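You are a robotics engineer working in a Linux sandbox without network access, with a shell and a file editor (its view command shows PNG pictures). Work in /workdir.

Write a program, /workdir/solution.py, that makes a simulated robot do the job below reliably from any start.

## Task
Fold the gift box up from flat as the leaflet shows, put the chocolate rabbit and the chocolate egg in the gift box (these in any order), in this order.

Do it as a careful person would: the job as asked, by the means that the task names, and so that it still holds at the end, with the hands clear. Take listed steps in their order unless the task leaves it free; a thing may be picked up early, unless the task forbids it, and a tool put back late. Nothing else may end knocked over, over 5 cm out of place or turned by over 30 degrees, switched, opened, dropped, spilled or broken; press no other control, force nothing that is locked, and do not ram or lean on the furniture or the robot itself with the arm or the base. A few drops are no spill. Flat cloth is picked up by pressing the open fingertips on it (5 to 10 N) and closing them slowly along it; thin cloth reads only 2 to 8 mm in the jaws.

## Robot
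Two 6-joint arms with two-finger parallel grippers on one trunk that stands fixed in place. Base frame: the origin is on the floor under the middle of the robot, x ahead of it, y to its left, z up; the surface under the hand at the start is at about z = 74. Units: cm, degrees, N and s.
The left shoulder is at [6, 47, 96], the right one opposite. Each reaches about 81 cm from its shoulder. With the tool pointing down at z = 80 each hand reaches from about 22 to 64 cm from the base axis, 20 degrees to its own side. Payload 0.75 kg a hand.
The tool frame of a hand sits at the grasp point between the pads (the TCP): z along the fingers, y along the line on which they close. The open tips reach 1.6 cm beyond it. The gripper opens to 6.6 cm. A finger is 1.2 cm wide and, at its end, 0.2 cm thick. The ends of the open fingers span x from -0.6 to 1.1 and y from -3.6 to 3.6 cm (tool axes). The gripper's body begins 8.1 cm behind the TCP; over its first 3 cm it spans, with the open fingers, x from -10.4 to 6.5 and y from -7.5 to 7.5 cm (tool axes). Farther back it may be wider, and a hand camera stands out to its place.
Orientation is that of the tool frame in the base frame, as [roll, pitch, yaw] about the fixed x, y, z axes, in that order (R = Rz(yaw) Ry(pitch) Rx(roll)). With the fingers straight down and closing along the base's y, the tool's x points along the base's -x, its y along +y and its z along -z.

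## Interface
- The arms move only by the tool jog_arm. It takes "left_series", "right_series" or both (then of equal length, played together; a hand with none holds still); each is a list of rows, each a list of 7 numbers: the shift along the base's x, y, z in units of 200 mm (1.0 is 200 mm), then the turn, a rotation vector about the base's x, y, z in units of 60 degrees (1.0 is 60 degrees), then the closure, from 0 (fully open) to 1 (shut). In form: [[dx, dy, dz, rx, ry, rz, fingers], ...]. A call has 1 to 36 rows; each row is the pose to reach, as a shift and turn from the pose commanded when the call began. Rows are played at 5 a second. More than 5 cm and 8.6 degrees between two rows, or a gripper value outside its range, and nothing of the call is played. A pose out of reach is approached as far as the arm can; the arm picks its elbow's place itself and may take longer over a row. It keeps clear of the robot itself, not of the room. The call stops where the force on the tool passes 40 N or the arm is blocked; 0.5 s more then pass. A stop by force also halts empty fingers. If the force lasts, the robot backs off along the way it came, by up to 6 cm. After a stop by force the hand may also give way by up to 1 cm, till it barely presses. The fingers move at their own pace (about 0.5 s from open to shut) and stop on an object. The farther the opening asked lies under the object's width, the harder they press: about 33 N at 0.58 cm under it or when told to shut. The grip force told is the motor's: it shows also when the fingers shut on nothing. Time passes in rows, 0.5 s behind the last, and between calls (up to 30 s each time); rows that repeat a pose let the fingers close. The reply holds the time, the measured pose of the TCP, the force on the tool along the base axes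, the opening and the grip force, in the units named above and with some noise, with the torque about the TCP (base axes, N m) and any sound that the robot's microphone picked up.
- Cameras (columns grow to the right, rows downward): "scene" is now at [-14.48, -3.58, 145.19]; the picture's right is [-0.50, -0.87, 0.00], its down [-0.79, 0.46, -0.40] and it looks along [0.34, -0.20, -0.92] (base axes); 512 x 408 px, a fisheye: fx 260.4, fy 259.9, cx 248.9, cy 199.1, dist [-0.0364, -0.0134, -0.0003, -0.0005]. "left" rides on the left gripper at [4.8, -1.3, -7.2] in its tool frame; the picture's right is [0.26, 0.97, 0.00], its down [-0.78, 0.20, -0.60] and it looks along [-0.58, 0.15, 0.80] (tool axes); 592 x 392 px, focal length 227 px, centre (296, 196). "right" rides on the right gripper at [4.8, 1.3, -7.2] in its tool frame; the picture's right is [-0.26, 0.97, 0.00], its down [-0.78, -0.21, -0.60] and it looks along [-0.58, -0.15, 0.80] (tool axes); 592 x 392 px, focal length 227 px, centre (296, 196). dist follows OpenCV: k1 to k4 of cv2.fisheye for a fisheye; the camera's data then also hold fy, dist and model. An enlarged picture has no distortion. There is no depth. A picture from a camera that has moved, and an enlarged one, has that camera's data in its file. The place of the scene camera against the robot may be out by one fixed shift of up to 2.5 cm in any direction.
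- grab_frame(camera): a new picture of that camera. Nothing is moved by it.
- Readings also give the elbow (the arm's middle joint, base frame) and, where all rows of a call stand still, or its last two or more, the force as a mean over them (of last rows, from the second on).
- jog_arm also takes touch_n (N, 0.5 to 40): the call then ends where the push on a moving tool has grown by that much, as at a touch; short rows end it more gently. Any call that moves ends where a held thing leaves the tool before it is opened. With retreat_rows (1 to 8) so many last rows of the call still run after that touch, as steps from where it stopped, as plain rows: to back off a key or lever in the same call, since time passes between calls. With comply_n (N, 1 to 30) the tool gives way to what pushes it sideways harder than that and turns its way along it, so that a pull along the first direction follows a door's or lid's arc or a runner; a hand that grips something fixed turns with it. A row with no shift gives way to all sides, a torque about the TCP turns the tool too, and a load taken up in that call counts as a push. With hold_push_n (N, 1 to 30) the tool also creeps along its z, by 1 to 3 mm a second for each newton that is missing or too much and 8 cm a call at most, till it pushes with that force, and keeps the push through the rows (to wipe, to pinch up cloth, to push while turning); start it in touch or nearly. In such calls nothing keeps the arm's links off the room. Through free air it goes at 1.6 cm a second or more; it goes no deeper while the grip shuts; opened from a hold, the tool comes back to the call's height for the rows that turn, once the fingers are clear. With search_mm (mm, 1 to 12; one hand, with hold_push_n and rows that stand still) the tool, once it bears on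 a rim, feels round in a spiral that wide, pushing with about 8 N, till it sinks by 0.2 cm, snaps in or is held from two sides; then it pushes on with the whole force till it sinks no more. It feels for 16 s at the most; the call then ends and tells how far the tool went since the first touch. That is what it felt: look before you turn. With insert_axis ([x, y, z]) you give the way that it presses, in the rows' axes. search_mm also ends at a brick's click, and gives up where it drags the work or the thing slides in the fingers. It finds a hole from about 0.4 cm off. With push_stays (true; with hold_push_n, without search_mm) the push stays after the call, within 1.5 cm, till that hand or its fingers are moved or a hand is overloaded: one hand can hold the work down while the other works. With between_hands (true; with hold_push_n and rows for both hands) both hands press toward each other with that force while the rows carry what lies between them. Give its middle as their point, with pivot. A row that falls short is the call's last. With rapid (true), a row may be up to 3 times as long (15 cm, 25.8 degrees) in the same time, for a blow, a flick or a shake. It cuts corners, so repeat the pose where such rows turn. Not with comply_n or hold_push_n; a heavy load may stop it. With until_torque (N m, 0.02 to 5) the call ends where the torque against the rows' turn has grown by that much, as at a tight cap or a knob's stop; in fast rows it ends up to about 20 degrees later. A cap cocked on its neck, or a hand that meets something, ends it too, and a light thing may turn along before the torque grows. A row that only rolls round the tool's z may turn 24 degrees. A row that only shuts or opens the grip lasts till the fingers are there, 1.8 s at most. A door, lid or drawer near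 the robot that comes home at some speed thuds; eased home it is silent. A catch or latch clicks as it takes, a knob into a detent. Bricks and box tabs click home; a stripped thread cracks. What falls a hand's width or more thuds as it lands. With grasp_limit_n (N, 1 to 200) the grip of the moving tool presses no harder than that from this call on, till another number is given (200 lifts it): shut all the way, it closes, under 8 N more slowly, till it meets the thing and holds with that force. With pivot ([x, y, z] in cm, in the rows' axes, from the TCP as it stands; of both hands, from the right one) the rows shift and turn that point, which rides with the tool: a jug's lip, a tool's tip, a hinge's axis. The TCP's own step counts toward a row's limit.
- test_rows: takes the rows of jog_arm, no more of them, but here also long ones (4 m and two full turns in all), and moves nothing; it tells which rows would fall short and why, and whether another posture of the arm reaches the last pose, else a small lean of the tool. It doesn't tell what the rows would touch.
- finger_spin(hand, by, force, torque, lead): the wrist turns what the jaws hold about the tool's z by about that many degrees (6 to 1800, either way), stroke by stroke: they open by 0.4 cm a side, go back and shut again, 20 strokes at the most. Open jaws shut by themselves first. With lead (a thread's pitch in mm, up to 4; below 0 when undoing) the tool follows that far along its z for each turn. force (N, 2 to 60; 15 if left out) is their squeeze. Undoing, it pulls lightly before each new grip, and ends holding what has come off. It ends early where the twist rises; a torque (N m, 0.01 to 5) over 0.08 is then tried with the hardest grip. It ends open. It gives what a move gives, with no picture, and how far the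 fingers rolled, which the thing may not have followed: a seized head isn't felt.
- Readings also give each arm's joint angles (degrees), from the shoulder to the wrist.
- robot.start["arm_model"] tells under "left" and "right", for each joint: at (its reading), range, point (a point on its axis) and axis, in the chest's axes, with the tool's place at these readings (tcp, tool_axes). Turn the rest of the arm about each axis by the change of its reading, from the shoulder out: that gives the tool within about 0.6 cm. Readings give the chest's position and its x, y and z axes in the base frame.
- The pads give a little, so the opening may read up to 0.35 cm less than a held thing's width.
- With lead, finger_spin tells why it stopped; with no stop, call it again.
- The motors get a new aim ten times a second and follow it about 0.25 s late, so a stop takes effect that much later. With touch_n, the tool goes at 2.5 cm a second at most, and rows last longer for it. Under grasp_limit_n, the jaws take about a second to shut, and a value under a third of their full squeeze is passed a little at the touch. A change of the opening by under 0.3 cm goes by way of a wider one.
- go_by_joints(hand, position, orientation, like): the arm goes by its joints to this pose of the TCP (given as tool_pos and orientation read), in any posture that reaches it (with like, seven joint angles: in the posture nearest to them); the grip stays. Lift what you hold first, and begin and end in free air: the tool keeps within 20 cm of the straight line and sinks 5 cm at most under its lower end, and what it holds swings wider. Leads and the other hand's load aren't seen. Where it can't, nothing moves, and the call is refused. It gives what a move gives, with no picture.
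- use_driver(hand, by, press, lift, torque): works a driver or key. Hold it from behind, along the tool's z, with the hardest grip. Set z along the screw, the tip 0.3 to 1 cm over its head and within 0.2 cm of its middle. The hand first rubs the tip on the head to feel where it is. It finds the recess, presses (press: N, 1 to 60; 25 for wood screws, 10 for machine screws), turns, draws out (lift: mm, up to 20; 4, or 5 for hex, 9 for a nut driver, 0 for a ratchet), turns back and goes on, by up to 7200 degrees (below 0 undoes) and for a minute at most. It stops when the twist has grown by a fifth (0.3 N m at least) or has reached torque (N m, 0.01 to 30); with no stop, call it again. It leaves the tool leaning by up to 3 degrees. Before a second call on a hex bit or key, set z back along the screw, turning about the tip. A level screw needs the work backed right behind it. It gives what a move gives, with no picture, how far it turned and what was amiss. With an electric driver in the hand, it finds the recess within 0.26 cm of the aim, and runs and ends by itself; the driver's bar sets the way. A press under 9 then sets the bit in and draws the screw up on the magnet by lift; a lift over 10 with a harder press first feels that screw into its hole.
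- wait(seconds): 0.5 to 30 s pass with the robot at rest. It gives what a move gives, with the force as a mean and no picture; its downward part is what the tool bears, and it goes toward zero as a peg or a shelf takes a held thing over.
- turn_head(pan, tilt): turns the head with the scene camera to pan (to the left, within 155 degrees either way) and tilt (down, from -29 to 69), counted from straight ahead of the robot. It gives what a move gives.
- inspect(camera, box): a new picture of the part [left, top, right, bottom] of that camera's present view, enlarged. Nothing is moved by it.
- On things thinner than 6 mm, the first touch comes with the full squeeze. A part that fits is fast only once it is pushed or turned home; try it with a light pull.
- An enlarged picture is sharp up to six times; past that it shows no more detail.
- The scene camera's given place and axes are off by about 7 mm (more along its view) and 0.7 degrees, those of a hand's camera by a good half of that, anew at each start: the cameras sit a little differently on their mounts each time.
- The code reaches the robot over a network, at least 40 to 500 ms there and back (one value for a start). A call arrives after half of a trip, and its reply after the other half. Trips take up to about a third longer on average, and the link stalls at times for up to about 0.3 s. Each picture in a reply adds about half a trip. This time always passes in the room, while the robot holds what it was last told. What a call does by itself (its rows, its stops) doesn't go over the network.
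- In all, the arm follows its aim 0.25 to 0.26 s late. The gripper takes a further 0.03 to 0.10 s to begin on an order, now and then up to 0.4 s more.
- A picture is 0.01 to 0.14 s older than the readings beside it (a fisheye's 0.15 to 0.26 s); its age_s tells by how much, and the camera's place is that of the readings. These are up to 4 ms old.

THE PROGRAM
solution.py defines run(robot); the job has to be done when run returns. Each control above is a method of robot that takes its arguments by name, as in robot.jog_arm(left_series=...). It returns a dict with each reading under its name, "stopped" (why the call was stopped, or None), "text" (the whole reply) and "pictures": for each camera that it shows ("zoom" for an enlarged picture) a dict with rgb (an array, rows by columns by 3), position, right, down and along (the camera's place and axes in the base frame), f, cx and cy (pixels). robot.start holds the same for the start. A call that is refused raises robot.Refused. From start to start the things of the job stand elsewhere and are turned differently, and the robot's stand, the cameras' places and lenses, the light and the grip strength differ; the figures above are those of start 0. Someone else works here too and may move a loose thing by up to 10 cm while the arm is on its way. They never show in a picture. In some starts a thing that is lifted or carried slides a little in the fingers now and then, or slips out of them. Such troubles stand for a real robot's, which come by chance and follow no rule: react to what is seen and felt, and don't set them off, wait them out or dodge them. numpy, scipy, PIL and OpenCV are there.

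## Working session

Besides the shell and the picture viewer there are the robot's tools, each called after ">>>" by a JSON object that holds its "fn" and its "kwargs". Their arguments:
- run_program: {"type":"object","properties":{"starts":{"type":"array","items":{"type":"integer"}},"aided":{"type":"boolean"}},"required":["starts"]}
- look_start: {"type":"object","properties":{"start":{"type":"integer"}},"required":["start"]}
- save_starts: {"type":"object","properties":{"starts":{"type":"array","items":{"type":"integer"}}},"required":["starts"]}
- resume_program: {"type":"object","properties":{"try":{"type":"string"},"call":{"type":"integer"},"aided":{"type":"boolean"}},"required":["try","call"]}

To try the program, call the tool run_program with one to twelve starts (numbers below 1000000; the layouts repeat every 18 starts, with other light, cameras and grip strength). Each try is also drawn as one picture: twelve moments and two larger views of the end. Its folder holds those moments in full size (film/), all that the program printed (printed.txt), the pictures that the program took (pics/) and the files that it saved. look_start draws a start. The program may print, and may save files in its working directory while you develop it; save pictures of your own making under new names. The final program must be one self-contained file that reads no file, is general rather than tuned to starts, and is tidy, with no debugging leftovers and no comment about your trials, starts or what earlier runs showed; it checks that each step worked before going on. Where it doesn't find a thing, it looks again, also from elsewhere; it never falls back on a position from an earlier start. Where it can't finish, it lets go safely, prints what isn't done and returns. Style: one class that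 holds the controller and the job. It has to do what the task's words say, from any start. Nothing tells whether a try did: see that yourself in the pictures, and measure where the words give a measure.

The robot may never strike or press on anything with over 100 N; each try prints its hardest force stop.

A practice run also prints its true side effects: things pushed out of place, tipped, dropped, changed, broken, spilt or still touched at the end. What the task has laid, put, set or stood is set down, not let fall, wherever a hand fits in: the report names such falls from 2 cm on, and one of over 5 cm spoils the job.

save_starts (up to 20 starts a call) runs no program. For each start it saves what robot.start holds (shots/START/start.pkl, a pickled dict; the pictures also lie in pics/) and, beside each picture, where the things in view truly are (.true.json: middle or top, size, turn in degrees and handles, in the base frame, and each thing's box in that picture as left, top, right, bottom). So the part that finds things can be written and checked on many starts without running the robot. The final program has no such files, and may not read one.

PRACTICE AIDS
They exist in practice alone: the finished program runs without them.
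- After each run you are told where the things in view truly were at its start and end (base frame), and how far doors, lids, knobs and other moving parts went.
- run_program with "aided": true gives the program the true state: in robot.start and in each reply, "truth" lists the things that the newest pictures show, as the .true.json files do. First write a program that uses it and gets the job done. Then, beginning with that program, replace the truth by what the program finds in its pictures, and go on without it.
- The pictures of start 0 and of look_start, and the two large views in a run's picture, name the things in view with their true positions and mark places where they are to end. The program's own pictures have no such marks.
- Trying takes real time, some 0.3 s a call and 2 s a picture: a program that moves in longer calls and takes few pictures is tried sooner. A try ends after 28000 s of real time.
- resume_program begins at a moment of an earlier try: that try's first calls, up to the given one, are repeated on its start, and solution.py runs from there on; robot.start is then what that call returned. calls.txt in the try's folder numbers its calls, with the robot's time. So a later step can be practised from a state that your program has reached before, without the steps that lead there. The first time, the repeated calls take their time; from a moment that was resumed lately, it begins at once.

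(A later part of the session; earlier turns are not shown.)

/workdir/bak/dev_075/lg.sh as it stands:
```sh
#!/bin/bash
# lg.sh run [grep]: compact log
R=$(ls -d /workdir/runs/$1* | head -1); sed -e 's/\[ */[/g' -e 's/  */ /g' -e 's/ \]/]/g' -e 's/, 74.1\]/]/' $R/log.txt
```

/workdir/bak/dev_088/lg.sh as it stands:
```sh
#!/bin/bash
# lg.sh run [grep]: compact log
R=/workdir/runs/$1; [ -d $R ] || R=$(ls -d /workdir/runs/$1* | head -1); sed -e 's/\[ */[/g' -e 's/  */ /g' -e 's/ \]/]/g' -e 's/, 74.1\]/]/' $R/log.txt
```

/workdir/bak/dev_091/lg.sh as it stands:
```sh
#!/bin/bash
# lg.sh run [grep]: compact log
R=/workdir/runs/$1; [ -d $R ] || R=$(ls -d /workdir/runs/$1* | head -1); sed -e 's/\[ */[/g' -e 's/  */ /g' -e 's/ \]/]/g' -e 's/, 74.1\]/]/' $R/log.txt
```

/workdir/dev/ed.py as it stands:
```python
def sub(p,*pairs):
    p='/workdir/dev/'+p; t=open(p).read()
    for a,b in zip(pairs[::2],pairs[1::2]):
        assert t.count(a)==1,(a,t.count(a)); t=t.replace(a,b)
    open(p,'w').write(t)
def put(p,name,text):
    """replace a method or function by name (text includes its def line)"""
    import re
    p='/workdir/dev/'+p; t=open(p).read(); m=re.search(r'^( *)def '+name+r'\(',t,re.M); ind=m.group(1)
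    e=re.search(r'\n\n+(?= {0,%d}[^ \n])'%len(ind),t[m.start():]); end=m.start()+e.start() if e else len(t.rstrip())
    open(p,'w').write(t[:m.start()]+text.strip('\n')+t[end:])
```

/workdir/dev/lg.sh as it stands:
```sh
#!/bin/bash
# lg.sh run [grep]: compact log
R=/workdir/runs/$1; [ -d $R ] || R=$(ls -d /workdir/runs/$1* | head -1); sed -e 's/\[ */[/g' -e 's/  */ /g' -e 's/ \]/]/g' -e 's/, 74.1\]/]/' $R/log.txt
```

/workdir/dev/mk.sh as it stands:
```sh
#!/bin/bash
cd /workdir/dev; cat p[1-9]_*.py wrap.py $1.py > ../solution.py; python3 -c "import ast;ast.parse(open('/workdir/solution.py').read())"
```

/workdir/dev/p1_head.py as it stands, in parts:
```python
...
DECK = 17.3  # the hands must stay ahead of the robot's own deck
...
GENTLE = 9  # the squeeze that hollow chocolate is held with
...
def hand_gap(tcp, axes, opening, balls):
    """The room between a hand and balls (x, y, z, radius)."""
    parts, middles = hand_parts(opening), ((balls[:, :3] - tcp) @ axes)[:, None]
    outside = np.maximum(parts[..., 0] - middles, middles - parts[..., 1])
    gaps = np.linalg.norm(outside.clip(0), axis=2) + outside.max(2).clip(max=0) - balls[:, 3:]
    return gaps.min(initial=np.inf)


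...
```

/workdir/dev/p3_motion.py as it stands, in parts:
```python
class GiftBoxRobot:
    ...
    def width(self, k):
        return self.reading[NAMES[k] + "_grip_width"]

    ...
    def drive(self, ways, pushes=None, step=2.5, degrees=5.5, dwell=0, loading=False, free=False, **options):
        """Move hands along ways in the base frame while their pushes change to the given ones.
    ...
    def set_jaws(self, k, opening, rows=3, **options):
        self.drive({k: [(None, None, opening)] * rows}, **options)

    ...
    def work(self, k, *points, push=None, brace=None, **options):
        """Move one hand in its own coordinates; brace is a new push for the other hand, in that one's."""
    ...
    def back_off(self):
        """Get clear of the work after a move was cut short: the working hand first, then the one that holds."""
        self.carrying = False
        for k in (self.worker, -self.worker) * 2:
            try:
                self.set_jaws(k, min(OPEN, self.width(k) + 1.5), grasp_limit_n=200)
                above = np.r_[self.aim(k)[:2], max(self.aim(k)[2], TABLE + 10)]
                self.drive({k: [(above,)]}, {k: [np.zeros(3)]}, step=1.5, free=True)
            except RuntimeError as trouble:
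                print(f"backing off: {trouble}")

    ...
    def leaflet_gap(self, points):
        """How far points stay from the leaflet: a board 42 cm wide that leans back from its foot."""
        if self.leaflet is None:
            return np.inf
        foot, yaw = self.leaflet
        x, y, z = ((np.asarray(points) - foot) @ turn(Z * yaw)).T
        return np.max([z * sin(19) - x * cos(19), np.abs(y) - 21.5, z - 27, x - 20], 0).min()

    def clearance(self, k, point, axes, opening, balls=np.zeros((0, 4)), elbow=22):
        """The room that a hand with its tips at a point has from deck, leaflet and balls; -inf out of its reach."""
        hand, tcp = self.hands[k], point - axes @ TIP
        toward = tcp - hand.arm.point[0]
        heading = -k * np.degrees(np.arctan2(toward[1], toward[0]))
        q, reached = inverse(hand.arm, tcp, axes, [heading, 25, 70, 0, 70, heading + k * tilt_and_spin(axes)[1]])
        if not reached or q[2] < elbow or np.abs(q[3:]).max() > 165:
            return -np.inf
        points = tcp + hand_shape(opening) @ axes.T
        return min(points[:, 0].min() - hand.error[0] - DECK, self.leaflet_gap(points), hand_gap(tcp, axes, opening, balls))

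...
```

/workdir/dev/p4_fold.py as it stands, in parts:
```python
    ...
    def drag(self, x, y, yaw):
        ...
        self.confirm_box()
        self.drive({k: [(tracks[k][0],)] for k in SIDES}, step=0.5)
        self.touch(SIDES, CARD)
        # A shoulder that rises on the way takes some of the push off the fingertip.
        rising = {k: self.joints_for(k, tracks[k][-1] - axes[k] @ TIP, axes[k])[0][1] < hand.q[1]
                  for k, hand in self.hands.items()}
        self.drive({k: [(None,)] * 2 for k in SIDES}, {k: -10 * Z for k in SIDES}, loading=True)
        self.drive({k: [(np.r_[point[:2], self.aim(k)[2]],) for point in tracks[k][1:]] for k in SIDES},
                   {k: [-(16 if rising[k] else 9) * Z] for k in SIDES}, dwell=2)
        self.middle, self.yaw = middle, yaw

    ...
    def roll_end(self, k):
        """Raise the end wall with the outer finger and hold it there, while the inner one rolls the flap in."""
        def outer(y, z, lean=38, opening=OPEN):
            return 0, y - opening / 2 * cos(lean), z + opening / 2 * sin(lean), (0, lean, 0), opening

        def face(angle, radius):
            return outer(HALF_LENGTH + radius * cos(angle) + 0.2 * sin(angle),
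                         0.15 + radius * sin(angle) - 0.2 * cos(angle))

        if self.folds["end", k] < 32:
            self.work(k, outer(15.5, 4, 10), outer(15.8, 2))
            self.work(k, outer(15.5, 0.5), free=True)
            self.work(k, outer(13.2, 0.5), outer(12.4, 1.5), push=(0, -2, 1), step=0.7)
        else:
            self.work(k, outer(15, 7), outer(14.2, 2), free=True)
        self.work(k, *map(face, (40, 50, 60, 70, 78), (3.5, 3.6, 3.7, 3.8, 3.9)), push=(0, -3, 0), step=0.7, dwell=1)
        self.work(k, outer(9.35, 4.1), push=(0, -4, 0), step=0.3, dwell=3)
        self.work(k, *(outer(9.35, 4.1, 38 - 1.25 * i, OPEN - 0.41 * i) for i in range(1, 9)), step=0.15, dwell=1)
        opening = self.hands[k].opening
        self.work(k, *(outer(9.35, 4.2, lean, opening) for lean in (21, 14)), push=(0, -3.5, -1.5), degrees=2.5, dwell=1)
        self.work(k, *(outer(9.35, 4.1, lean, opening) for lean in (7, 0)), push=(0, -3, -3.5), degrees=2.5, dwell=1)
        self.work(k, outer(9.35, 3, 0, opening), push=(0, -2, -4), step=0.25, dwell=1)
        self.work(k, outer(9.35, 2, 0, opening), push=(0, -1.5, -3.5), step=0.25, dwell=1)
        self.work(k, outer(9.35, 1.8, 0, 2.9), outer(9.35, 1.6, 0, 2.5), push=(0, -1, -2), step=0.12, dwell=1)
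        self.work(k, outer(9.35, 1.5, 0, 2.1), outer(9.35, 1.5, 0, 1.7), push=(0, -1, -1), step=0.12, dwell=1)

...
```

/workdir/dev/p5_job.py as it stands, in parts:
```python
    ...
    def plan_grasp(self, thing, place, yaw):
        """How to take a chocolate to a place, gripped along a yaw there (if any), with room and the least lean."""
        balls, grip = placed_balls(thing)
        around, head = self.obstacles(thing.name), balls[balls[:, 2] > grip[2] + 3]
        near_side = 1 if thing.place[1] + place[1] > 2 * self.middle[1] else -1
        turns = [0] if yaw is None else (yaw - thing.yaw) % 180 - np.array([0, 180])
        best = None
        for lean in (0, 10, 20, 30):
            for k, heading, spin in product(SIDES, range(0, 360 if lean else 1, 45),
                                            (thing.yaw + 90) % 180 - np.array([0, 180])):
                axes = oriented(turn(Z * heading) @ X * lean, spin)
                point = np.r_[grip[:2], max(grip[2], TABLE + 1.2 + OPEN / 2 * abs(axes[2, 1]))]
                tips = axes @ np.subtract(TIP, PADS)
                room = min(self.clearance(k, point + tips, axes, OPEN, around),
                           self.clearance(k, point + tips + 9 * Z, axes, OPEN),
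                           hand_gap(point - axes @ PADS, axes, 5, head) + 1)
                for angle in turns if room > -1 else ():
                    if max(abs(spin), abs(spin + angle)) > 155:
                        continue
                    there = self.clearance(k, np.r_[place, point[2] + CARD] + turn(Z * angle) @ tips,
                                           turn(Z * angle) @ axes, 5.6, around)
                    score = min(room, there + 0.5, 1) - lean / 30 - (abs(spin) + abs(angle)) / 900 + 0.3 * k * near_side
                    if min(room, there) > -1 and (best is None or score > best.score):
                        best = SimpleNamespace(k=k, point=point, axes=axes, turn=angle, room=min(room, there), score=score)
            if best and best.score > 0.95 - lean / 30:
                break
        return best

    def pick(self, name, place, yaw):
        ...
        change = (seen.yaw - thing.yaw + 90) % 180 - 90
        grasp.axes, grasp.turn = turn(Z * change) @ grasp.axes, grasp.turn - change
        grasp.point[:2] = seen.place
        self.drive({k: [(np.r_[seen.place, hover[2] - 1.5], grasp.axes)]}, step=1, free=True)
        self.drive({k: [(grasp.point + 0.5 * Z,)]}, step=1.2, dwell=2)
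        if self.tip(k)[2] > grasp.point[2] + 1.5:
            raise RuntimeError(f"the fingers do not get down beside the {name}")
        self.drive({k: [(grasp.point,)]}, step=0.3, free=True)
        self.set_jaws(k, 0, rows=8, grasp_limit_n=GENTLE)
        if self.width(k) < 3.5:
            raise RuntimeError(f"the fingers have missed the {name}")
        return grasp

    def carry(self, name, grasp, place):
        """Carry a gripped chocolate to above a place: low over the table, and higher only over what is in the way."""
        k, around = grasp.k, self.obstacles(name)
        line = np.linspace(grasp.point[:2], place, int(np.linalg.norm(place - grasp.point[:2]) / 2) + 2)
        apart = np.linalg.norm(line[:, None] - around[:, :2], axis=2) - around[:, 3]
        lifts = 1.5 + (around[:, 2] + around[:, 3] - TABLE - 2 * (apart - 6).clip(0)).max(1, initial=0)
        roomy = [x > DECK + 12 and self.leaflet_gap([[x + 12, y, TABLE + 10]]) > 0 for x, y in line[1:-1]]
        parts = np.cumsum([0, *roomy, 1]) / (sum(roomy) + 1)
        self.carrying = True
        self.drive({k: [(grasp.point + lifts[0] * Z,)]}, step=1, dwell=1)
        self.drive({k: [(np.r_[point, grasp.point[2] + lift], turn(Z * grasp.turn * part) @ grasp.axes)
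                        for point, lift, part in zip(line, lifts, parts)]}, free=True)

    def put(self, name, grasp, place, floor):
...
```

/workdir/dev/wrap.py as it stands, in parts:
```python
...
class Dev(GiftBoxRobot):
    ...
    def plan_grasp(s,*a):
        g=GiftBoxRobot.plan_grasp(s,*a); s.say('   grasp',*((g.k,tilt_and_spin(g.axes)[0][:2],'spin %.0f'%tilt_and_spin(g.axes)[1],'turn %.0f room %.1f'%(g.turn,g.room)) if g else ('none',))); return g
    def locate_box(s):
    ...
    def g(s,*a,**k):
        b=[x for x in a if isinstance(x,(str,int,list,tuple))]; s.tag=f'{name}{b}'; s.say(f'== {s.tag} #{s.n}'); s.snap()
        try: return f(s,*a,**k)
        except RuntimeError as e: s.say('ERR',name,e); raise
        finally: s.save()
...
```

```bash
cd /workdir; for r in $(ls -d runs/08[0-9]* runs/09* 2>/dev/null); do [ -f $r/log.txt ] && dev/lg.sh $(basename $r) | awk -v R=$(basename $r) '/== pick/{f=1;n=0;printf "\n%s %s ", R,$2; next} f&&/^#[0-9]+ [lr]\[/{n++; if(n>=3&&n<=7){match($0,/e\[[^]]*\] F[0-9]+ w[0-9.]+/); printf "%s | ", substr($0,RSTART,RLENGTH)}} /== put|ERR/{f=0}' ; done | head -70
```

```text
083_start1 pick['egg'] e[-0.1 0. -0.1] F9 w6.6 | e[-0.1 0.1 0.] F9 w6.6 | e[-0. 0.1 -0.] F8 w4.6 | e[-0.1 -0.2 0.2] F14 w4.6 | e[-0.3 -0.3 0.1] F27 w4.6 | 
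083_start1 pick['rabbit'] e[-0.3 0. -0.1] F7 w6.5 | e[-0.3 -0. 0.1] F8 w6.5 | e[-0.3 -0. -0.1] F6 w4.5 | e[0.1 -0.1 0.4] F11 w4.5 | e[0.2 0.1 0.] F23 w4.5 | 
084_start12 pick['egg'] e[0.3 -0.1 -0.1] F3 w6.6 | e[0. -0. -0.] F9 w6.6 | e[0. 0. -0.1] F9 w6.6 | e[0. 0. -0.1] F9 w6.6 | e[0. 0.1 0.1] F17 w6.6 | 
084_start12 pick['rabbit'] e[-0.1 0.1 0.] F5 w6.6 | e[-0.2 0.2 -0.] F5 w6.6 | e[-0.2 0.2 -0.2] F6 w4.9 | e[0.2 0.2 0.2] F10 w4.9 | e[0.2 0.1 0.3] F14 w4.9 | 
084_start16 pick['rabbit'] e[-0.1 0.2 -0.1] F7 w6.6 | e[-0.1 0.2 -0.1] F6 w6.6 | e[-0.2 0.1 -0.1] F5 w4.8 | e[-0.1 0.1 0.1] F9 w4.8 | e[0. -0.2 0.3] F15 w4.8 | 
084_start8 pick['rabbit'] e[0.2 -0.3 0.2] F10 w6.6 | e[0.1 -0.3 0.2] F6 w6.6 | e[-0.2 -0.2 -0.3] F7 w4.8 | e[0. -0.1 -0.2] F10 w4.8 | e[-0.1 0.2 0.1] F18 w4.8 | 
084_start8 pick['egg'] e[0.1 0.3 0.] F5 w6.6 | e[0.1 0.3 -0.] F6 w6.6 | e[0.2 0.2 -0.2] F5 w4.6 | e[0.2 0.2 -0.2] F10 w4.6 | e[0.1 -0. 0.] F24 w4.6 | 
084_start8 pick['rabbit'] e[0.4 -0.3 0.1] F7 w6.6 | e[0.4 -0.3 0.1] F6 w6.6 | e[0. -0.3 -0.2] F4 w4.8 | e[0.3 -0.3 0.1] F10 w4.8 | e[0.1 -0.3 0.4] F23 w4.8 | 
084_start8 pick['rabbit'] e[0.2 -0.1 -0.4] F14 w6.6 | e[0.2 -0.2 -0.3] F15 w6.6 | e[-0. -0.2 -0.2] F7 w6.6 | e[0.2 0. 0.1] F11 w6.6 | e[0.2 0.2 -0.1] F14 w6.6 | 
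084_start8 pick['rabbit'] e[0.3 0.1 -0.1] F13 w6.6 | e[0.2 0.1 -0.1] F14 w6.6 | e[0. 0.2 -0.2] F7 w6.6 | e[0.1 0.2 -0.] F11 w6.6 | e[0. -0. -0.2] F14 w6.6 | 
084_start8 pick['rabbit'] e[0.2 0.1 -0.1] F13 w6.6 | e[0. -0.6 0.2] F8 w6.6 | e[0.3 0. 0.1] F11 w6.6 | e[0.1 0.2 -0.4] F13 w6.6 | e[0.2 0.2 -0.1] F8 w6.6 | 
087_start12 pick['egg'] e[0.2 -0.1 -0.1] F2 w6.6 | e[-0.1 0. 0.1] F8 w6.6 | e[-0. 0. -0.1] F8 w6.6 | e[-0. 0. -0.] F8 w6.6 | e[-0. 0.1 0.1] F13 w6.6 | 
087_start12 pick['rabbit'] e[-0.1 0.1 0.1] F5 w6.6 | e[-0.1 0.1 0.1] F5 w6.6 | e[-0.3 0.2 -0.3] F6 w4.9 | e[0.2 0.2 0.4] F9 w4.9 | e[0.2 0.2 0.3] F13 w4.9 | 
087_start4 pick['egg'] e[0.1 -0.1 0.1] F8 w6.6 | e[0.2 -0.1 0.] F6 w6.6 | e[0.1 -0.1 -0.] F7 w4.5 | e[0. 0. 0.] F7 w3.5 | 
087_start4 pick['egg'] e[0. 0. -0.1] F7 w6.5 | e[0.1 0. -0.1] F7 w6.5 | e[0.2 0.1 -0.2] F8 w4.6 | e[-0.3 -0.1 0.2] F11 w4.6 | e[-0.3 0.1 -0.1] F11 w4.6 | 
087_start4 pick['rabbit'] e[-0.2 0. -0.2] F7 w6.6 | e[-0.2 0.1 -0.2] F7 w6.6 | e[-0.4 0.3 -0.3] F4 w4.6 | e[-0.1 -0.1 0.2] F10 w4.6 | e[-0.2 0. -0.2] F11 w4.6 | 
087_start4 pick['egg'] e[0.2 0.2 0.5] F6 w0.0 | e[0.1 -0.1 0.] F7 w6.5 | e[-0.1 -0.1 0.] F11 w6.5 | e[0.3 0.1 -0.1] F6 w6.5 | e[0.3 0.1 -0.1] F6 w6.5 | 
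087_start4 pick['rabbit'] e[0. -0. -0.1] F8 w6.6 | e[-0. -0. -0.] F8 w6.6 | e[-0.1 -0. -0.1] F9 w4.8 | e[0.1 -0.1 0.3] F10 w4.7 | e[0.1 -0. 0.2] F23 w4.7 | 
087_start6 pick['rabbit'] e[-0.1 0.2 -0.3] F7 w6.6 | e[-0.1 0.2 -0.2] F8 w6.6 | e[-0.1 0.2 -0.3] F15 w4.7 | e[-0. 0.2 -0.2] F16 w4.7 | e[0.1 0.1 -0.2] F20 w4.7 | 
087_start9 pick['rabbit'] e[0. -0. 0.2] F13 w6.6 | e[0.2 0.1 0.] F5 w6.6 | e[0.3 0.1 0.1] F9 w6.6 | e[0. 0.1 0.3] F12 w6.6 | e[0. -0. 0.] F7 w6.6 | 
088_start12 pick['egg'] e[0.3 -0.1 -0.1] F2 w6.6 | e[0. 0.2 0.2] F8 w6.6 | e[0. 0. -0.1] F9 w6.6 | e[-0. -0. -0.1] F9 w6.6 | e[-0. 0. 0.1] F16 w6.6 | 
088_start12 pick['rabbit'] e[-0.2 0.1 -0.] F5 w6.6 | e[-0.2 0.2 -0.] F5 w6.6 | e[-0.2 0.1 -0.2] F5 w4.9 | e[0.2 0.2 0.3] F10 w4.9 | e[0.2 0.1 0.3] F14 w4.9 | 
088_start13 pick['egg'] e[0. 0.2 -0.1] F7 w6.6 | e[0. 0.2 -0.2] F6 w6.6 | e[0. 0.1 -0.2] F8 w4.6 | e[-0. 0.1 0.1] F12 w4.6 | e[-0. -0. -0.1] F19 w4.6 | 
088_start13 pick['rabbit'] e[0.1 -0.1 0.3] F10 w6.6 | e[0.1 -0.2 -0.1] F7 w6.6 | e[0.1 -0.1 0.4] F9 w6.6 | e[0. 0.1 0.4] F7 w6.6 | e[-0.3 0. -0.] F6 w6.6 | 
088_start2 pick['rabbit'] e[-0.2 0. -0.1] F7 w6.6 | e[-0.2 0.1 -0.3] F6 w6.6 | e[-0.3 0.2 -0.3] F19 w4.8 | e[-0. -0.2 0.1] F11 w4.8 | e[0.2 0. -0.1] F20 w4.8 | 
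088_start2 pick['rabbit'] e[-0.1 -0.1 0.2] F7 w6.6 | e[-0.1 -0.1 0.1] F8 w6.6 | e[-0.2 -0.1 -0.1] F7 w4.8 | e[-0. -0. 0.2] F11 w4.8 | e[-0. 0.2 0.2] F19 w4.8 | 
088_start6 pick['rabbit'] e[0.2 -0.2 0.1] F15 w6.6 | e[-0.2 -0.1 -0.2] F9 w6.6 | e[-0. 0.2 -0.1] F10 w6.6 | e[0.2 0.1 0.] F16 w6.6 | e[0.1 0.4 -0.] F8 w6.6 | 
091_start12 pick['egg'] e[0.4 -0.1 -0.1] F2 w6.6 | e[0.1 0.2 0.1] F8 w6.6 | e[-0. 0. -0.1] F8 w6.6 | e[-0. -0. -0.1] F9 w6.6 | e[-0.1 0. 0.1] F17 w6.6 | 
091_start12 pick['rabbit'] e[-0.2 0.1 0.] F5 w6.6 | e[-0.2 0.2 -0.] F5 w6.6 | e[-0.2 0.2 -0.2] F6 w4.9 | e[0.2 0.2 0.3] F9 w4.9 | e[0.2 0.2 0.4] F11 w4.9 | 
091_start12 pick['egg'] e[-0. -0. 0.1] F8 w6.6 | e[0.1 0. 0.] F8 w6.6 | e[-0.1 0. -0.] F7 w4.6 | e[-0.1 0.1 0.3] F12 w4.6 | e[-0.2 -0.1 0.2] F28 w4.6 | 
091_start12 pick['rabbit'] e[0.1 0.2 0.5] F8 w6.6 | e[-0.3 0. -0.1] F7 w6.6 | e[-0.2 0.1 -0.1] F5 w6.6 | e[-0.1 -0. -0.] F7 w6.6 | e[-0.2 -0. 0.] F6 w6.6 | 
091_start13 pick['egg'] e[-0.1 0.2 0.] F5 w6.6 | e[-0. 0.2 -0.1] F6 w6.6 | e[-0. 0.1 -0.1] F5 w4.6 | e[-0.1 0.1 0.1] F10 w4.6 | e[-0. -0.1 -0.1] F19 w4.6 | 
091_start13 pick['rabbit'] e[0.1 0.1 0.] F7 w6.6 | e[0.1 0.1 -0.2] F6 w6.6 | e[-0.1 0.2 -0.3] F7 w4.9 | e[0.1 0. 0.3] F9 w4.9 | e[0.1 0.1 0.1] F16 w4.9 | 
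091_start13 pick['egg'] e[-0.1 0.1 0.1] F6 w6.6 | e[-0.1 0.1 0.] F8 w6.6 | e[-0. 0.2 -0.1] F7 w4.6 | e[0. 0.2 -0.] F9 w4.6 | e[0. 0. 0.] F13 w2.8 | 
091_start13 pick['egg'] e[0.1 0.1 -0.2] F8 w6.6 | e[0.1 0.1 -0.1] F12 w6.6 | e[0.1 0.1 -0.2] F12 w4.8 | e[-0.1 -0.1 0.2] F9 w4.6 | e[-0.1 -0.3 0.] F22 w4.6 | 
091_start13 pick['rabbit'] e[-0.1 0.1 -0.2] F6 w6.6 | e[-0.2 0.2 -0.2] F6 w6.6 | e[-0.2 0.2 -0.3] F8 w4.9 | e[-0.1 0.1 0.3] F9 w4.9 | e[0.1 -0.1 0.2] F18 w4.9 | 
091_start16 pick['rabbit'] e[-0. 0.2 0.] F6 w6.6 | e[-0.1 0.2 0.] F5 w6.6 | e[-0.1 0.1 -0.1] F8 w4.8 | e[-0.2 0.1 0.1] F11 w4.8 | e[0.1 -0.2 0.2] F14 w4.8 | 
091_start16 pick['egg'] e[0. 0. -0.] F8 w6.6 | e[0.1 0.1 -0.1] F7 w6.6 | e[0.1 0.1 -0.2] F5 w4.6 | e[0.1 0.1 -0.1] F10 w4.6 | e[-0.1 -0.1 0.1] F25 w4.6 | 
091_start16 pick['rabbit'] e[-0.1 0.1 -0.1] F7 w6.6 | e[-0.1 0.1 -0.1] F7 w6.6 | e[-0.2 0.1 -0.2] F9 w4.7 | e[0. 0. 0.1] F10 w4.7 | e[0.1 -0.1 0.2] F18 w4.7 | 
091_start2 pick['rabbit'] e[-0.1 0. -0.1] F8 w6.6 | e[-0.2 0.1 -0.2] F5 w6.6 | e[-0.1 0.1 -0.3] F6 w4.8 | e[0. -0.2 -0.] F11 w4.8 | e[0.1 -0. -0.1] F16 w4.8 | 
091_start2 pick['egg'] e[0. 0.2 -0.] F8 w6.6 | e[0.1 0.2 0.1] F17 w6.6 | e[-0.2 0.7 0.1] F20 w5.3 | e[-0.1 0. 0.4] F4 w4.0 | e[-0.2 -0.1 0.1] F23 w0.0 | 
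091_start2 pick['egg'] e[-0.1 0.2 -0.2] F5 w6.6 | e[-0.1 0.3 0.1] F13 w6.6 | e[-0.5 0.4 0.] F16 w4.5 | e[-0.2 -0. -0.1] F11 w4.4 | e[0. -0. -0.1] F24 w4.4 | 
091_start2 pick['rabbit'] e[-0. -0.1 -0.2] F8 w6.6 | e[-0.1 -0.1 -0.3] F8 w6.6 | e[-0.1 -0.1 -0.3] F5 w4.8 | e[0.1 -0.1 -0.] F11 w4.8 | e[0.1 0. 0.2] F24 w4.8 | 
091_start6 pick['rabbit'] e[0.1 -0. 0.1] F16 w6.6 | e[-0.4 0.1 -0.3] F6 w6.6 | e[0. 0.1 -0.] F8 w6.6 | e[0.1 0.1 0.1] F8 w6.6 | e[-0. 0.1 -0.] F5 w6.6 | 
091_start6 pick['egg'] e[0. 0. 0.1] F7 w6.6 | e[0.1 0.1 -0.] F6 w6.6 | e[-0.1 0.1 -0.2] F4 w4.6 | e[-0.1 0. 0.] F9 w4.6 | e[-0.1 -0.3 0.2] F25 w4.6 | 
091_start6 pick['rabbit'] e[-0.1 0.2 0.2] F8 w6.6 | e[-0.3 0.2 0.] F8 w6.6 | e[-0.2 0.2 0.] F8 w4.7 | e[-0.2 0.2 0.] F12 w4.7 | e[0.2 0. 0.2] F23 w4.7 | 
091_start9 pick['rabbit'] e[0. -0.1 0.1] F6 w6.6 | e[-0. -0.1 0.1] F5 w6.6 | e[-0.2 0.1 -0.2] F6 w4.9 | e[0.1 -0. 0.2] F9 w4.9 | e[0.1 -0. 0.4] F16 w4.9 | 
091_start9 pick['egg'] e[-0.1 -0.3 0.2] F6 w6.6 | e[-0. -0.3 0.1] F5 w6.6 | e[0.1 -0.1 -0.2] F5 w4.4 | e[0.2 -0.1 -0.1] F9 w4.4 | e[-0.2 0.1 0.1] F28 w4.4 | 
091_start9 pick['rabbit'] e[-0.1 -0.1 -0.2] F6 w6.5 | e[-0.2 -0.1 -0.2] F6 w6.5 | e[-0.2 -0.1 -0.3] F3 w4.9 | e[0.1 -0.2 0.3] F11 w4.9 | e[0.4 0.1 0.3] F16 w4.9 | 
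```

```bash
cd /workdir/dev; python3 - <<'E'
from ed import *
sub('p3_motion.py',
'''self.drive({k: [(above,)]}, {k: [np.zeros(3)]}, step=1.5, free=True)''',
'''self.drive({k: [(above + Z,), (above,)]}, {k: [np.zeros(3)]}, step=1.5, free=True)''',
'''        return min(points[:, 0].min() - hand.error[0] - DECK, self.leaflet_gap(points), hand_gap(tcp, axes, opening, balls))''',
'''        deck_gap = points[:, 0].min() - hand.error[0] - DECK
        return min(deck_gap, self.leaflet_gap(points), hand_gap(tcp, axes, opening, balls))''')
sub('p4_fold.py','-(16 if rising[k] else 9)','-(14.5 if rising[k] else 9)',
'''        self.work(k, *(outer(9.35, 4.2, lean, opening) for lean in (21, 14)), push=(0, -3.5, -1.5), degrees=2.5, dwell=1)
        self.work(k, *(outer(9.35, 4.1, lean, opening) for lean in (7, 0)), push=(0, -3, -3.5), degrees=2.5, dwell=1)
''','''        for height, leans, push in ((4.2, (21, 14), (0, -3.5, -1.5)), (4.1, (7, 0), (0, -3, -3.5))):
            self.work(k, *(outer(9.35, height, lean, opening) for lean in leans), push=push, degrees=2.5, dwell=1)
''')
sub('p5_job.py',
'''        self.set_jaws(k, 0, rows=8, grasp_limit_n=GENTLE)
        if self.width(k) < 3.5:
            raise RuntimeError(f"the fingers have missed the {name}")
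        return grasp
''','''        self.set_jaws(k, 0, rows=8, grasp_limit_n=GENTLE)
        # Fingertips that bear on the table cannot shut fully: ease them off it before the grip is judged.
        self.drive({k: [(grasp.point + 0.35 * Z,)]}, step=0.2, dwell=4)
        grasp.width = self.width(k)
        if grasp.width < 3.5:
            raise RuntimeError(f"the fingers have missed the {name}")
        return grasp
''',
'''        self.drive({k: [(grasp.point + lifts[0] * Z,)]}, step=1, dwell=1)
''','''        self.drive({k: [(grasp.point + lifts[0] * Z,)]}, step=1, dwell=1)
        if self.width(k) < grasp.width - 0.5:
            raise RuntimeError(f"the {name} is slipping out of the fingers")
''',
'''                    if min(room, there) > -1 and (best is None or score > best.score):
                        best = SimpleNamespace(k=k, point=point, axes=axes, turn=angle, room=min(room, there), score=score)
''','''                    if min(room, there) > -1 and (best is None or score > best.score):
                        best = SimpleNamespace(k=k, point=point, axes=axes, turn=angle, score=score)
''')
sub('wrap.py',"'turn %.0f room %.1f'%(g.turn,g.room)","'turn %.0f score %.1f'%(g.turn,g.score)")
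E
awk 'length>120{print FILENAME": "FNR": "length}' p[1-5]_*.py; ./mk.sh e14
```

```text
(no output)
```

>>> {"fn": "run_program", "kwargs": {"starts": [72,73,75,76,77,79,80,82,83,86,87,89], "aided": true}}

```text
start 72: the program ran to its end; ended at 1033 s after 555 calls; force stops 0; side effects: none; picture: runs/092_start72/film.png
truly, at the start (base frame, cm): gift box middle [39.7, -4.1, 74.1], turned -96.0 degrees; chocolate rabbit middle [58.6, 19.6, 77.9], turned 77.0 degrees; gift box inside top [40.1, -4.1, 74.3], turned -96.0 degrees; chocolate egg middle [34.7, -43.0, 75.5], turned 110.0 degrees; gift box right inner wall middle [37.8, -21.1, 74.1], turned to 0.0 degrees (shut 90.0, open 0.0); gift box right wall top middle [38.1, -18.5, 74.1], turned to 0.0 degrees (shut 90.0, open 0.0); gift box right back ear middle [46.8, -16.6, 74.1], turned to 0.0 degrees (shut 90.0, open 0.0); gift box right outer wall middle [38.4, -15.7, 74.1], turned to 0.0 degrees (shut 90.0, open 0.0); gift box right front ear middle [30.0, -14.8, 74.1], turned to 0.0 degrees (shut 90.0, open 0.0); gift box left front ear middle [32.5, 8.4, 74.1], turned to 0.0 degrees (shut 90.0, open 0.0); gift box front wall middle [31.1, -3.2, 74.1], turned to 0.0 degrees (shut 90.0, open 0.0); gift box back wall middle [48.2, -5.0, 74.1], turned to -0.0 degrees (shut 90.0, open 0.0); leaflet middle [69.3, -11.6, 87.3], turned -99.0 degrees; gift box left outer wall middle [40.9, 7.6, 74.1], turned to 0.0 degrees (shut 90.0, open 0.0); gift box left wall top middle [41.2, 10.3, 74.1], turned to 0.0 degrees (shut 90.0, open 0.0); gift box left inner wall middle [41.5, 13.0, 74.1], turned to 0.0 degrees (shut 90.0, open 0.0)
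truly, at the end (base frame, cm): gift box middle [35.9, 1.3, 74.1], turned -92.0 degrees; chocolate rabbit middle [35.8, 4.9, 78.2], turned -3.0 degrees; gift box inside top [36.3, 1.3, 74.3], turned -92.0 degrees; chocolate egg middle [35.9, -3.6, 75.8], turned 89.0 degrees; gift box left wall top middle [36.1, 10.3, 79.0], turned to 82.9 degrees (shut 90.0, open 0.0); gift box left outer wall middle [36.1, 10.7, 76.6], turned to 89.4 degrees (shut 90.0, open 0.0); gift box left front ear middle [32.5, 10.4, 76.6], turned to 89.5 degrees (shut 90.0, open 0.0); gift box left inner wall middle [36.1, 9.9, 76.7], turned to 96.2 degrees (shut 90.0, open 0.0); gift box right wall top middle [35.6, -7.7, 79.0], turned to 82.2 degrees (shut 90.0, open 0.0); gift box right outer wall middle [35.6, -8.0, 76.6], turned to 89.4 degrees (shut 90.0, open 0.0); gift box right front ear middle [32.0, -7.6, 76.6], turned to 89.5 degrees (shut 90.0, open 0.0); gift box right inner wall middle [35.6, -7.3, 76.7], turned to 96.9 degrees (shut 90.0, open 0.0)
truly, parts that move: gift box right inner wall turns from 90 (shut) to 0 (open) degrees: 0 at the start, -0.8 to 110.3 on the way, 96.9 at the end; gift box right wall top turns from 90 (shut) to 0 (open) degrees: 0 at the start, 0 to 157.4 on the way, 82.2 at the end; gift box right back ear turns from 90 (shut) to 0 (open) degrees: 0 at the start, -32.5 to 165 on the way, 89.5 at the end; gift box right outer wall turns from 90 (shut) to 0 (open) degrees: 0 at the start, -0.1 to 90.5 on the way, 89.4 at the end; gift box right front ear turns from 90 (shut) to 0 (open) degrees: 0 at the start, -26.7 to 162.2 on the way, 89.5 at the end; gift box left front ear turns from 90 (shut) to 0 (open) degrees: 0 at the start, -26.7 to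 164.5 on the way, 89.5 at the end; gift box front wall turns from 90 (shut) to 0 (open) degrees: 0 at the start, 0 to 145.6 on the way, 86.5 at the end; gift box back wall turns from 90 (shut) to 0 (open) degrees: -0 at the start, -0 to 147.7 on the way, 86.3 at the end
Done: the box is folded and latched, and both chocolates are in it.

start 73: the program ran to its end; ended at 1342 s after 598 calls; force stops 1, the hardest at 40 N; side effects: none; picture: runs/092_start73/film.png
truly, at the start (base frame, cm): gift box middle [39.6, 1.8, 74.1], turned 60.0 degrees; chocolate rabbit middle [37.4, 25.4, 77.9], turned 37.0 degrees; gift box inside top [39.2, 2.0, 74.3], turned 60.0 degrees; chocolate egg middle [33.3, -31.7, 75.5], turned 71.0 degrees; gift box left wall top middle [32.3, -10.7, 74.1], turned to 0.0 degrees (shut 90.0, open 0.0); gift box left inner wall middle [31.0, -13.0, 74.1], turned to 0.0 degrees (shut 90.0, open 0.0); gift box left outer wall middle [33.7, -8.4, 74.1], turned to 0.0 degrees (shut 90.0, open 0.0); gift box left front ear middle [41.0, -12.5, 74.1], turned to 0.0 degrees (shut 90.0, open 0.0); gift box left back ear middle [26.4, -4.1, 74.1], turned to 0.0 degrees (shut 90.0, open 0.0); gift box right back ear middle [38.2, 16.1, 74.1], turned to 0.0 degrees (shut 90.0, open 0.0); gift box front wall middle [47.0, -2.5, 74.1], turned to 0.0 degrees (shut 90.0, open 0.0); gift box back wall middle [32.2, 6.1, 74.1], turned to 0.0 degrees (shut 90.0, open 0.0); gift box right outer wall middle [45.5, 12.0, 74.1], turned to 0.0 degrees (shut 90.0, open 0.0); gift box right wall top middle [46.9, 14.3, 74.1], turned to 0.0 degrees (shut 90.0, open 0.0); gift box right inner wall middle [48.2, 16.7, 74.1], turned to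 0.0 degrees (shut 90.0, open 0.0); leaflet middle [66.4, -7.6, 87.3], turned -94.0 degrees
truly, at the end (base frame, cm): gift box middle [36.2, 0.2, 74.1], turned 88.0 degrees; chocolate rabbit middle [36.5, 4.6, 78.2], turned -7.0 degrees; gift box inside top [35.8, 0.3, 74.3], turned 88.0 degrees; chocolate egg middle [36.0, -3.2, 75.8], turned 89.0 degrees; gift box right wall top middle [36.5, 9.3, 79.0], turned to 85.1 degrees (shut 90.0, open 0.0); gift box left wall top middle [35.9, -8.8, 79.0], turned to 84.3 degrees (shut 90.0, open 0.0); gift box right outer wall middle [36.5, 9.6, 76.6], turned to 89.4 degrees (shut 90.0, open 0.0); gift box right back ear middle [32.9, 9.4, 76.6], turned to 89.5 degrees (shut 90.0, open 0.0); gift box left outer wall middle [35.9, -9.1, 76.6], turned to 89.4 degrees (shut 90.0, open 0.0); gift box right inner wall middle [36.4, 8.9, 76.7], turned to 94.0 degrees (shut 90.0, open 0.0); gift box left inner wall middle [35.9, -8.4, 76.7], turned to 94.8 degrees (shut 90.0, open 0.0)
truly, parts that move: gift box left wall top turns from 90 (shut) to 0 (open) degrees: 0 at the start, 0 to 157 on the way, 84.3 at the end; gift box left inner wall turns from 90 (shut) to 0 (open) degrees: 0 at the start, -1 to 108.5 on the way, 94.8 at the end; gift box left outer wall turns from 90 (shut) to 0 (open) degrees: 0 at the start, -0.2 to 90.6 on the way, 89.4 at the end; gift box left front ear turns from 90 (shut) to 0 (open) degrees: 0 at the start, -41.9 to 167.8 on the way, 89.5 at the end; gift box left back ear turns from 90 (shut) to 0 (open) degrees: 0 at the start, -35.9 to 159.5 on the way, 89.5 at the end; gift box right back ear turns from 90 (shut) to 0 (open) degrees: 0 at the start, -35.9 to 160.6 on the way,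 89.5 at the end; gift box front wall turns from 90 (shut) to 0 (open) degrees: 0 at the start, 0 to 150 on the way, 86.9 at the end; gift box back wall turns from 90 (shut) to 0 (open) degrees: 0 at the start, 0 to 148.4 on the way, 87.2 at the end
trying again: stopped in row 3 (right hand): the force on the tool passed its limit at 40 N (the readings are from after the stop); the commanded pose is now the measured one
trying again: a hand fell short of its pose
Done: the box is folded and latched, and both chocolates are in it.

start 75: the program ran to its end; ended at 1041 s after 582 calls; force stops 0; side effects: none; picture: runs/092_start75/film.png
truly, at the start (base frame, cm): gift box middle [45.9, 3.8, 74.1], turned -70.0 degrees; chocolate rabbit middle [54.0, 38.2, 77.9], turned -67.0 degrees; gift box inside top [46.2, 3.9, 74.3], turned -70.0 degrees; chocolate egg middle [36.2, -21.5, 75.5], turned -137.0 degrees; gift box left inner wall middle [39.9, 19.9, 74.1], turned to 0.0 degrees (shut 90.0, open 0.0); gift box left back ear middle [49.7, 17.7, 74.1], turned to 0.0 degrees (shut 90.0, open 0.0); gift box left wall top middle [40.9, 17.4, 74.1], turned to 0.0 degrees (shut 90.0, open 0.0); gift box left outer wall middle [41.8, 14.8, 74.1], turned to 0.0 degrees (shut 90.0, open 0.0); gift box left front ear middle [33.9, 11.8, 74.1], turned to 0.0 degrees (shut 90.0, open 0.0); gift box back wall middle [53.9, 6.8, 74.1], turned to 0.0 degrees (shut 90.0, open 0.0); gift box right front ear middle [42.0, -10.1, 74.1], turned to 0.0 degrees (shut 90.0, open 0.0); gift box front wall middle [37.8, 0.8, 74.1], turned to 0.0 degrees (shut 90.0, open 0.0); gift box right outer wall middle [49.9, -7.2, 74.1], turned to 0.0 degrees (shut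 90.0, open 0.0); gift box right wall top middle [50.9, -9.8, 74.1], turned to 0.0 degrees (shut 90.0, open 0.0); gift box right inner wall middle [51.8, -12.3, 74.1], turned to 0.0 degrees (shut 90.0, open 0.0); gift box right back ear middle [57.8, -4.3, 74.1], turned to 0.0 degrees (shut 90.0, open 0.0)
truly, at the end (base frame, cm): gift box middle [36.2, 1.7, 74.1], turned -86.0 degrees; chocolate rabbit middle [35.3, 5.8, 78.2], turned 3.0 degrees; gift box inside top [36.6, 1.8, 74.3], turned -86.0 degrees; chocolate egg middle [36.5, -2.1, 75.8], turned -86.0 degrees; gift box left wall top middle [35.6, 10.8, 79.0], turned to 84.8 degrees (shut 90.0, open 0.0); gift box left outer wall middle [35.5, 11.1, 76.6], turned to 89.4 degrees (shut 90.0, open 0.0); gift box left front ear middle [32.0, 10.5, 76.6], turned to 89.5 degrees (shut 90.0, open 0.0); gift box left inner wall middle [35.6, 10.4, 76.7], turned to 94.3 degrees (shut 90.0, open 0.0); gift box right wall top middle [36.8, -7.3, 79.0], turned to 83.7 degrees (shut 90.0, open 0.0); gift box right front ear middle [33.2, -7.5, 76.6], turned to 89.5 degrees (shut 90.0, open 0.0); gift box right outer wall middle [36.8, -7.6, 76.6], turned to 89.4 degrees (shut 90.0, open 0.0); gift box right inner wall middle [36.8, -6.9, 76.7], turned to 95.4 degrees (shut 90.0, open 0.0)
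truly, parts that move: gift box left inner wall turns from 90 (shut) to 0 (open) degrees: 0 at the start, -0.7 to 109 on the way, 94.3 at the end; gift box left back ear turns from 90 (shut) to 0 (open) degrees: 0 at the start, -29.9 to 163.4 on the way, 89.5 at the end; gift box left wall top turns from 90 (shut) to 0 (open) degrees: 0 at the start, 0 to 154.2 on the way, 84.8 at the end; gift box left outer wall turns from 90 (shut) to 0 (open) degrees: 0 at the start, -0.1 to 90.5 on the way, 89.4 at the end; gift box left front ear turns from 90 (shut) to 0 (open) degrees: 0 at the start, -25.2 to 162.4 on the way, 89.5 at the end; gift box back wall turns from 90 (shut) to 0 (open) degrees: 0 at the start, 0 to 147.1 on the way, 86.3 at the end; gift box right front ear turns from 90 (shut) to 0 (open) degrees: 0 at the start, -25.2 to 161.4 on the way, 89.5 at the end; gift box front wall turns from 90 (shut) to 0 (open) degrees: 0 at the start, 0 to 145.1 on the way, 86.1 at the end
trying again: a hand fell short of its pose
Done: the box is folded and latched, and both chocolates are in it.

start 76: the program ran to its end; ended at 1137 s after 585 calls; force stops 0; side effects: none; picture: runs/092_start76/film.png
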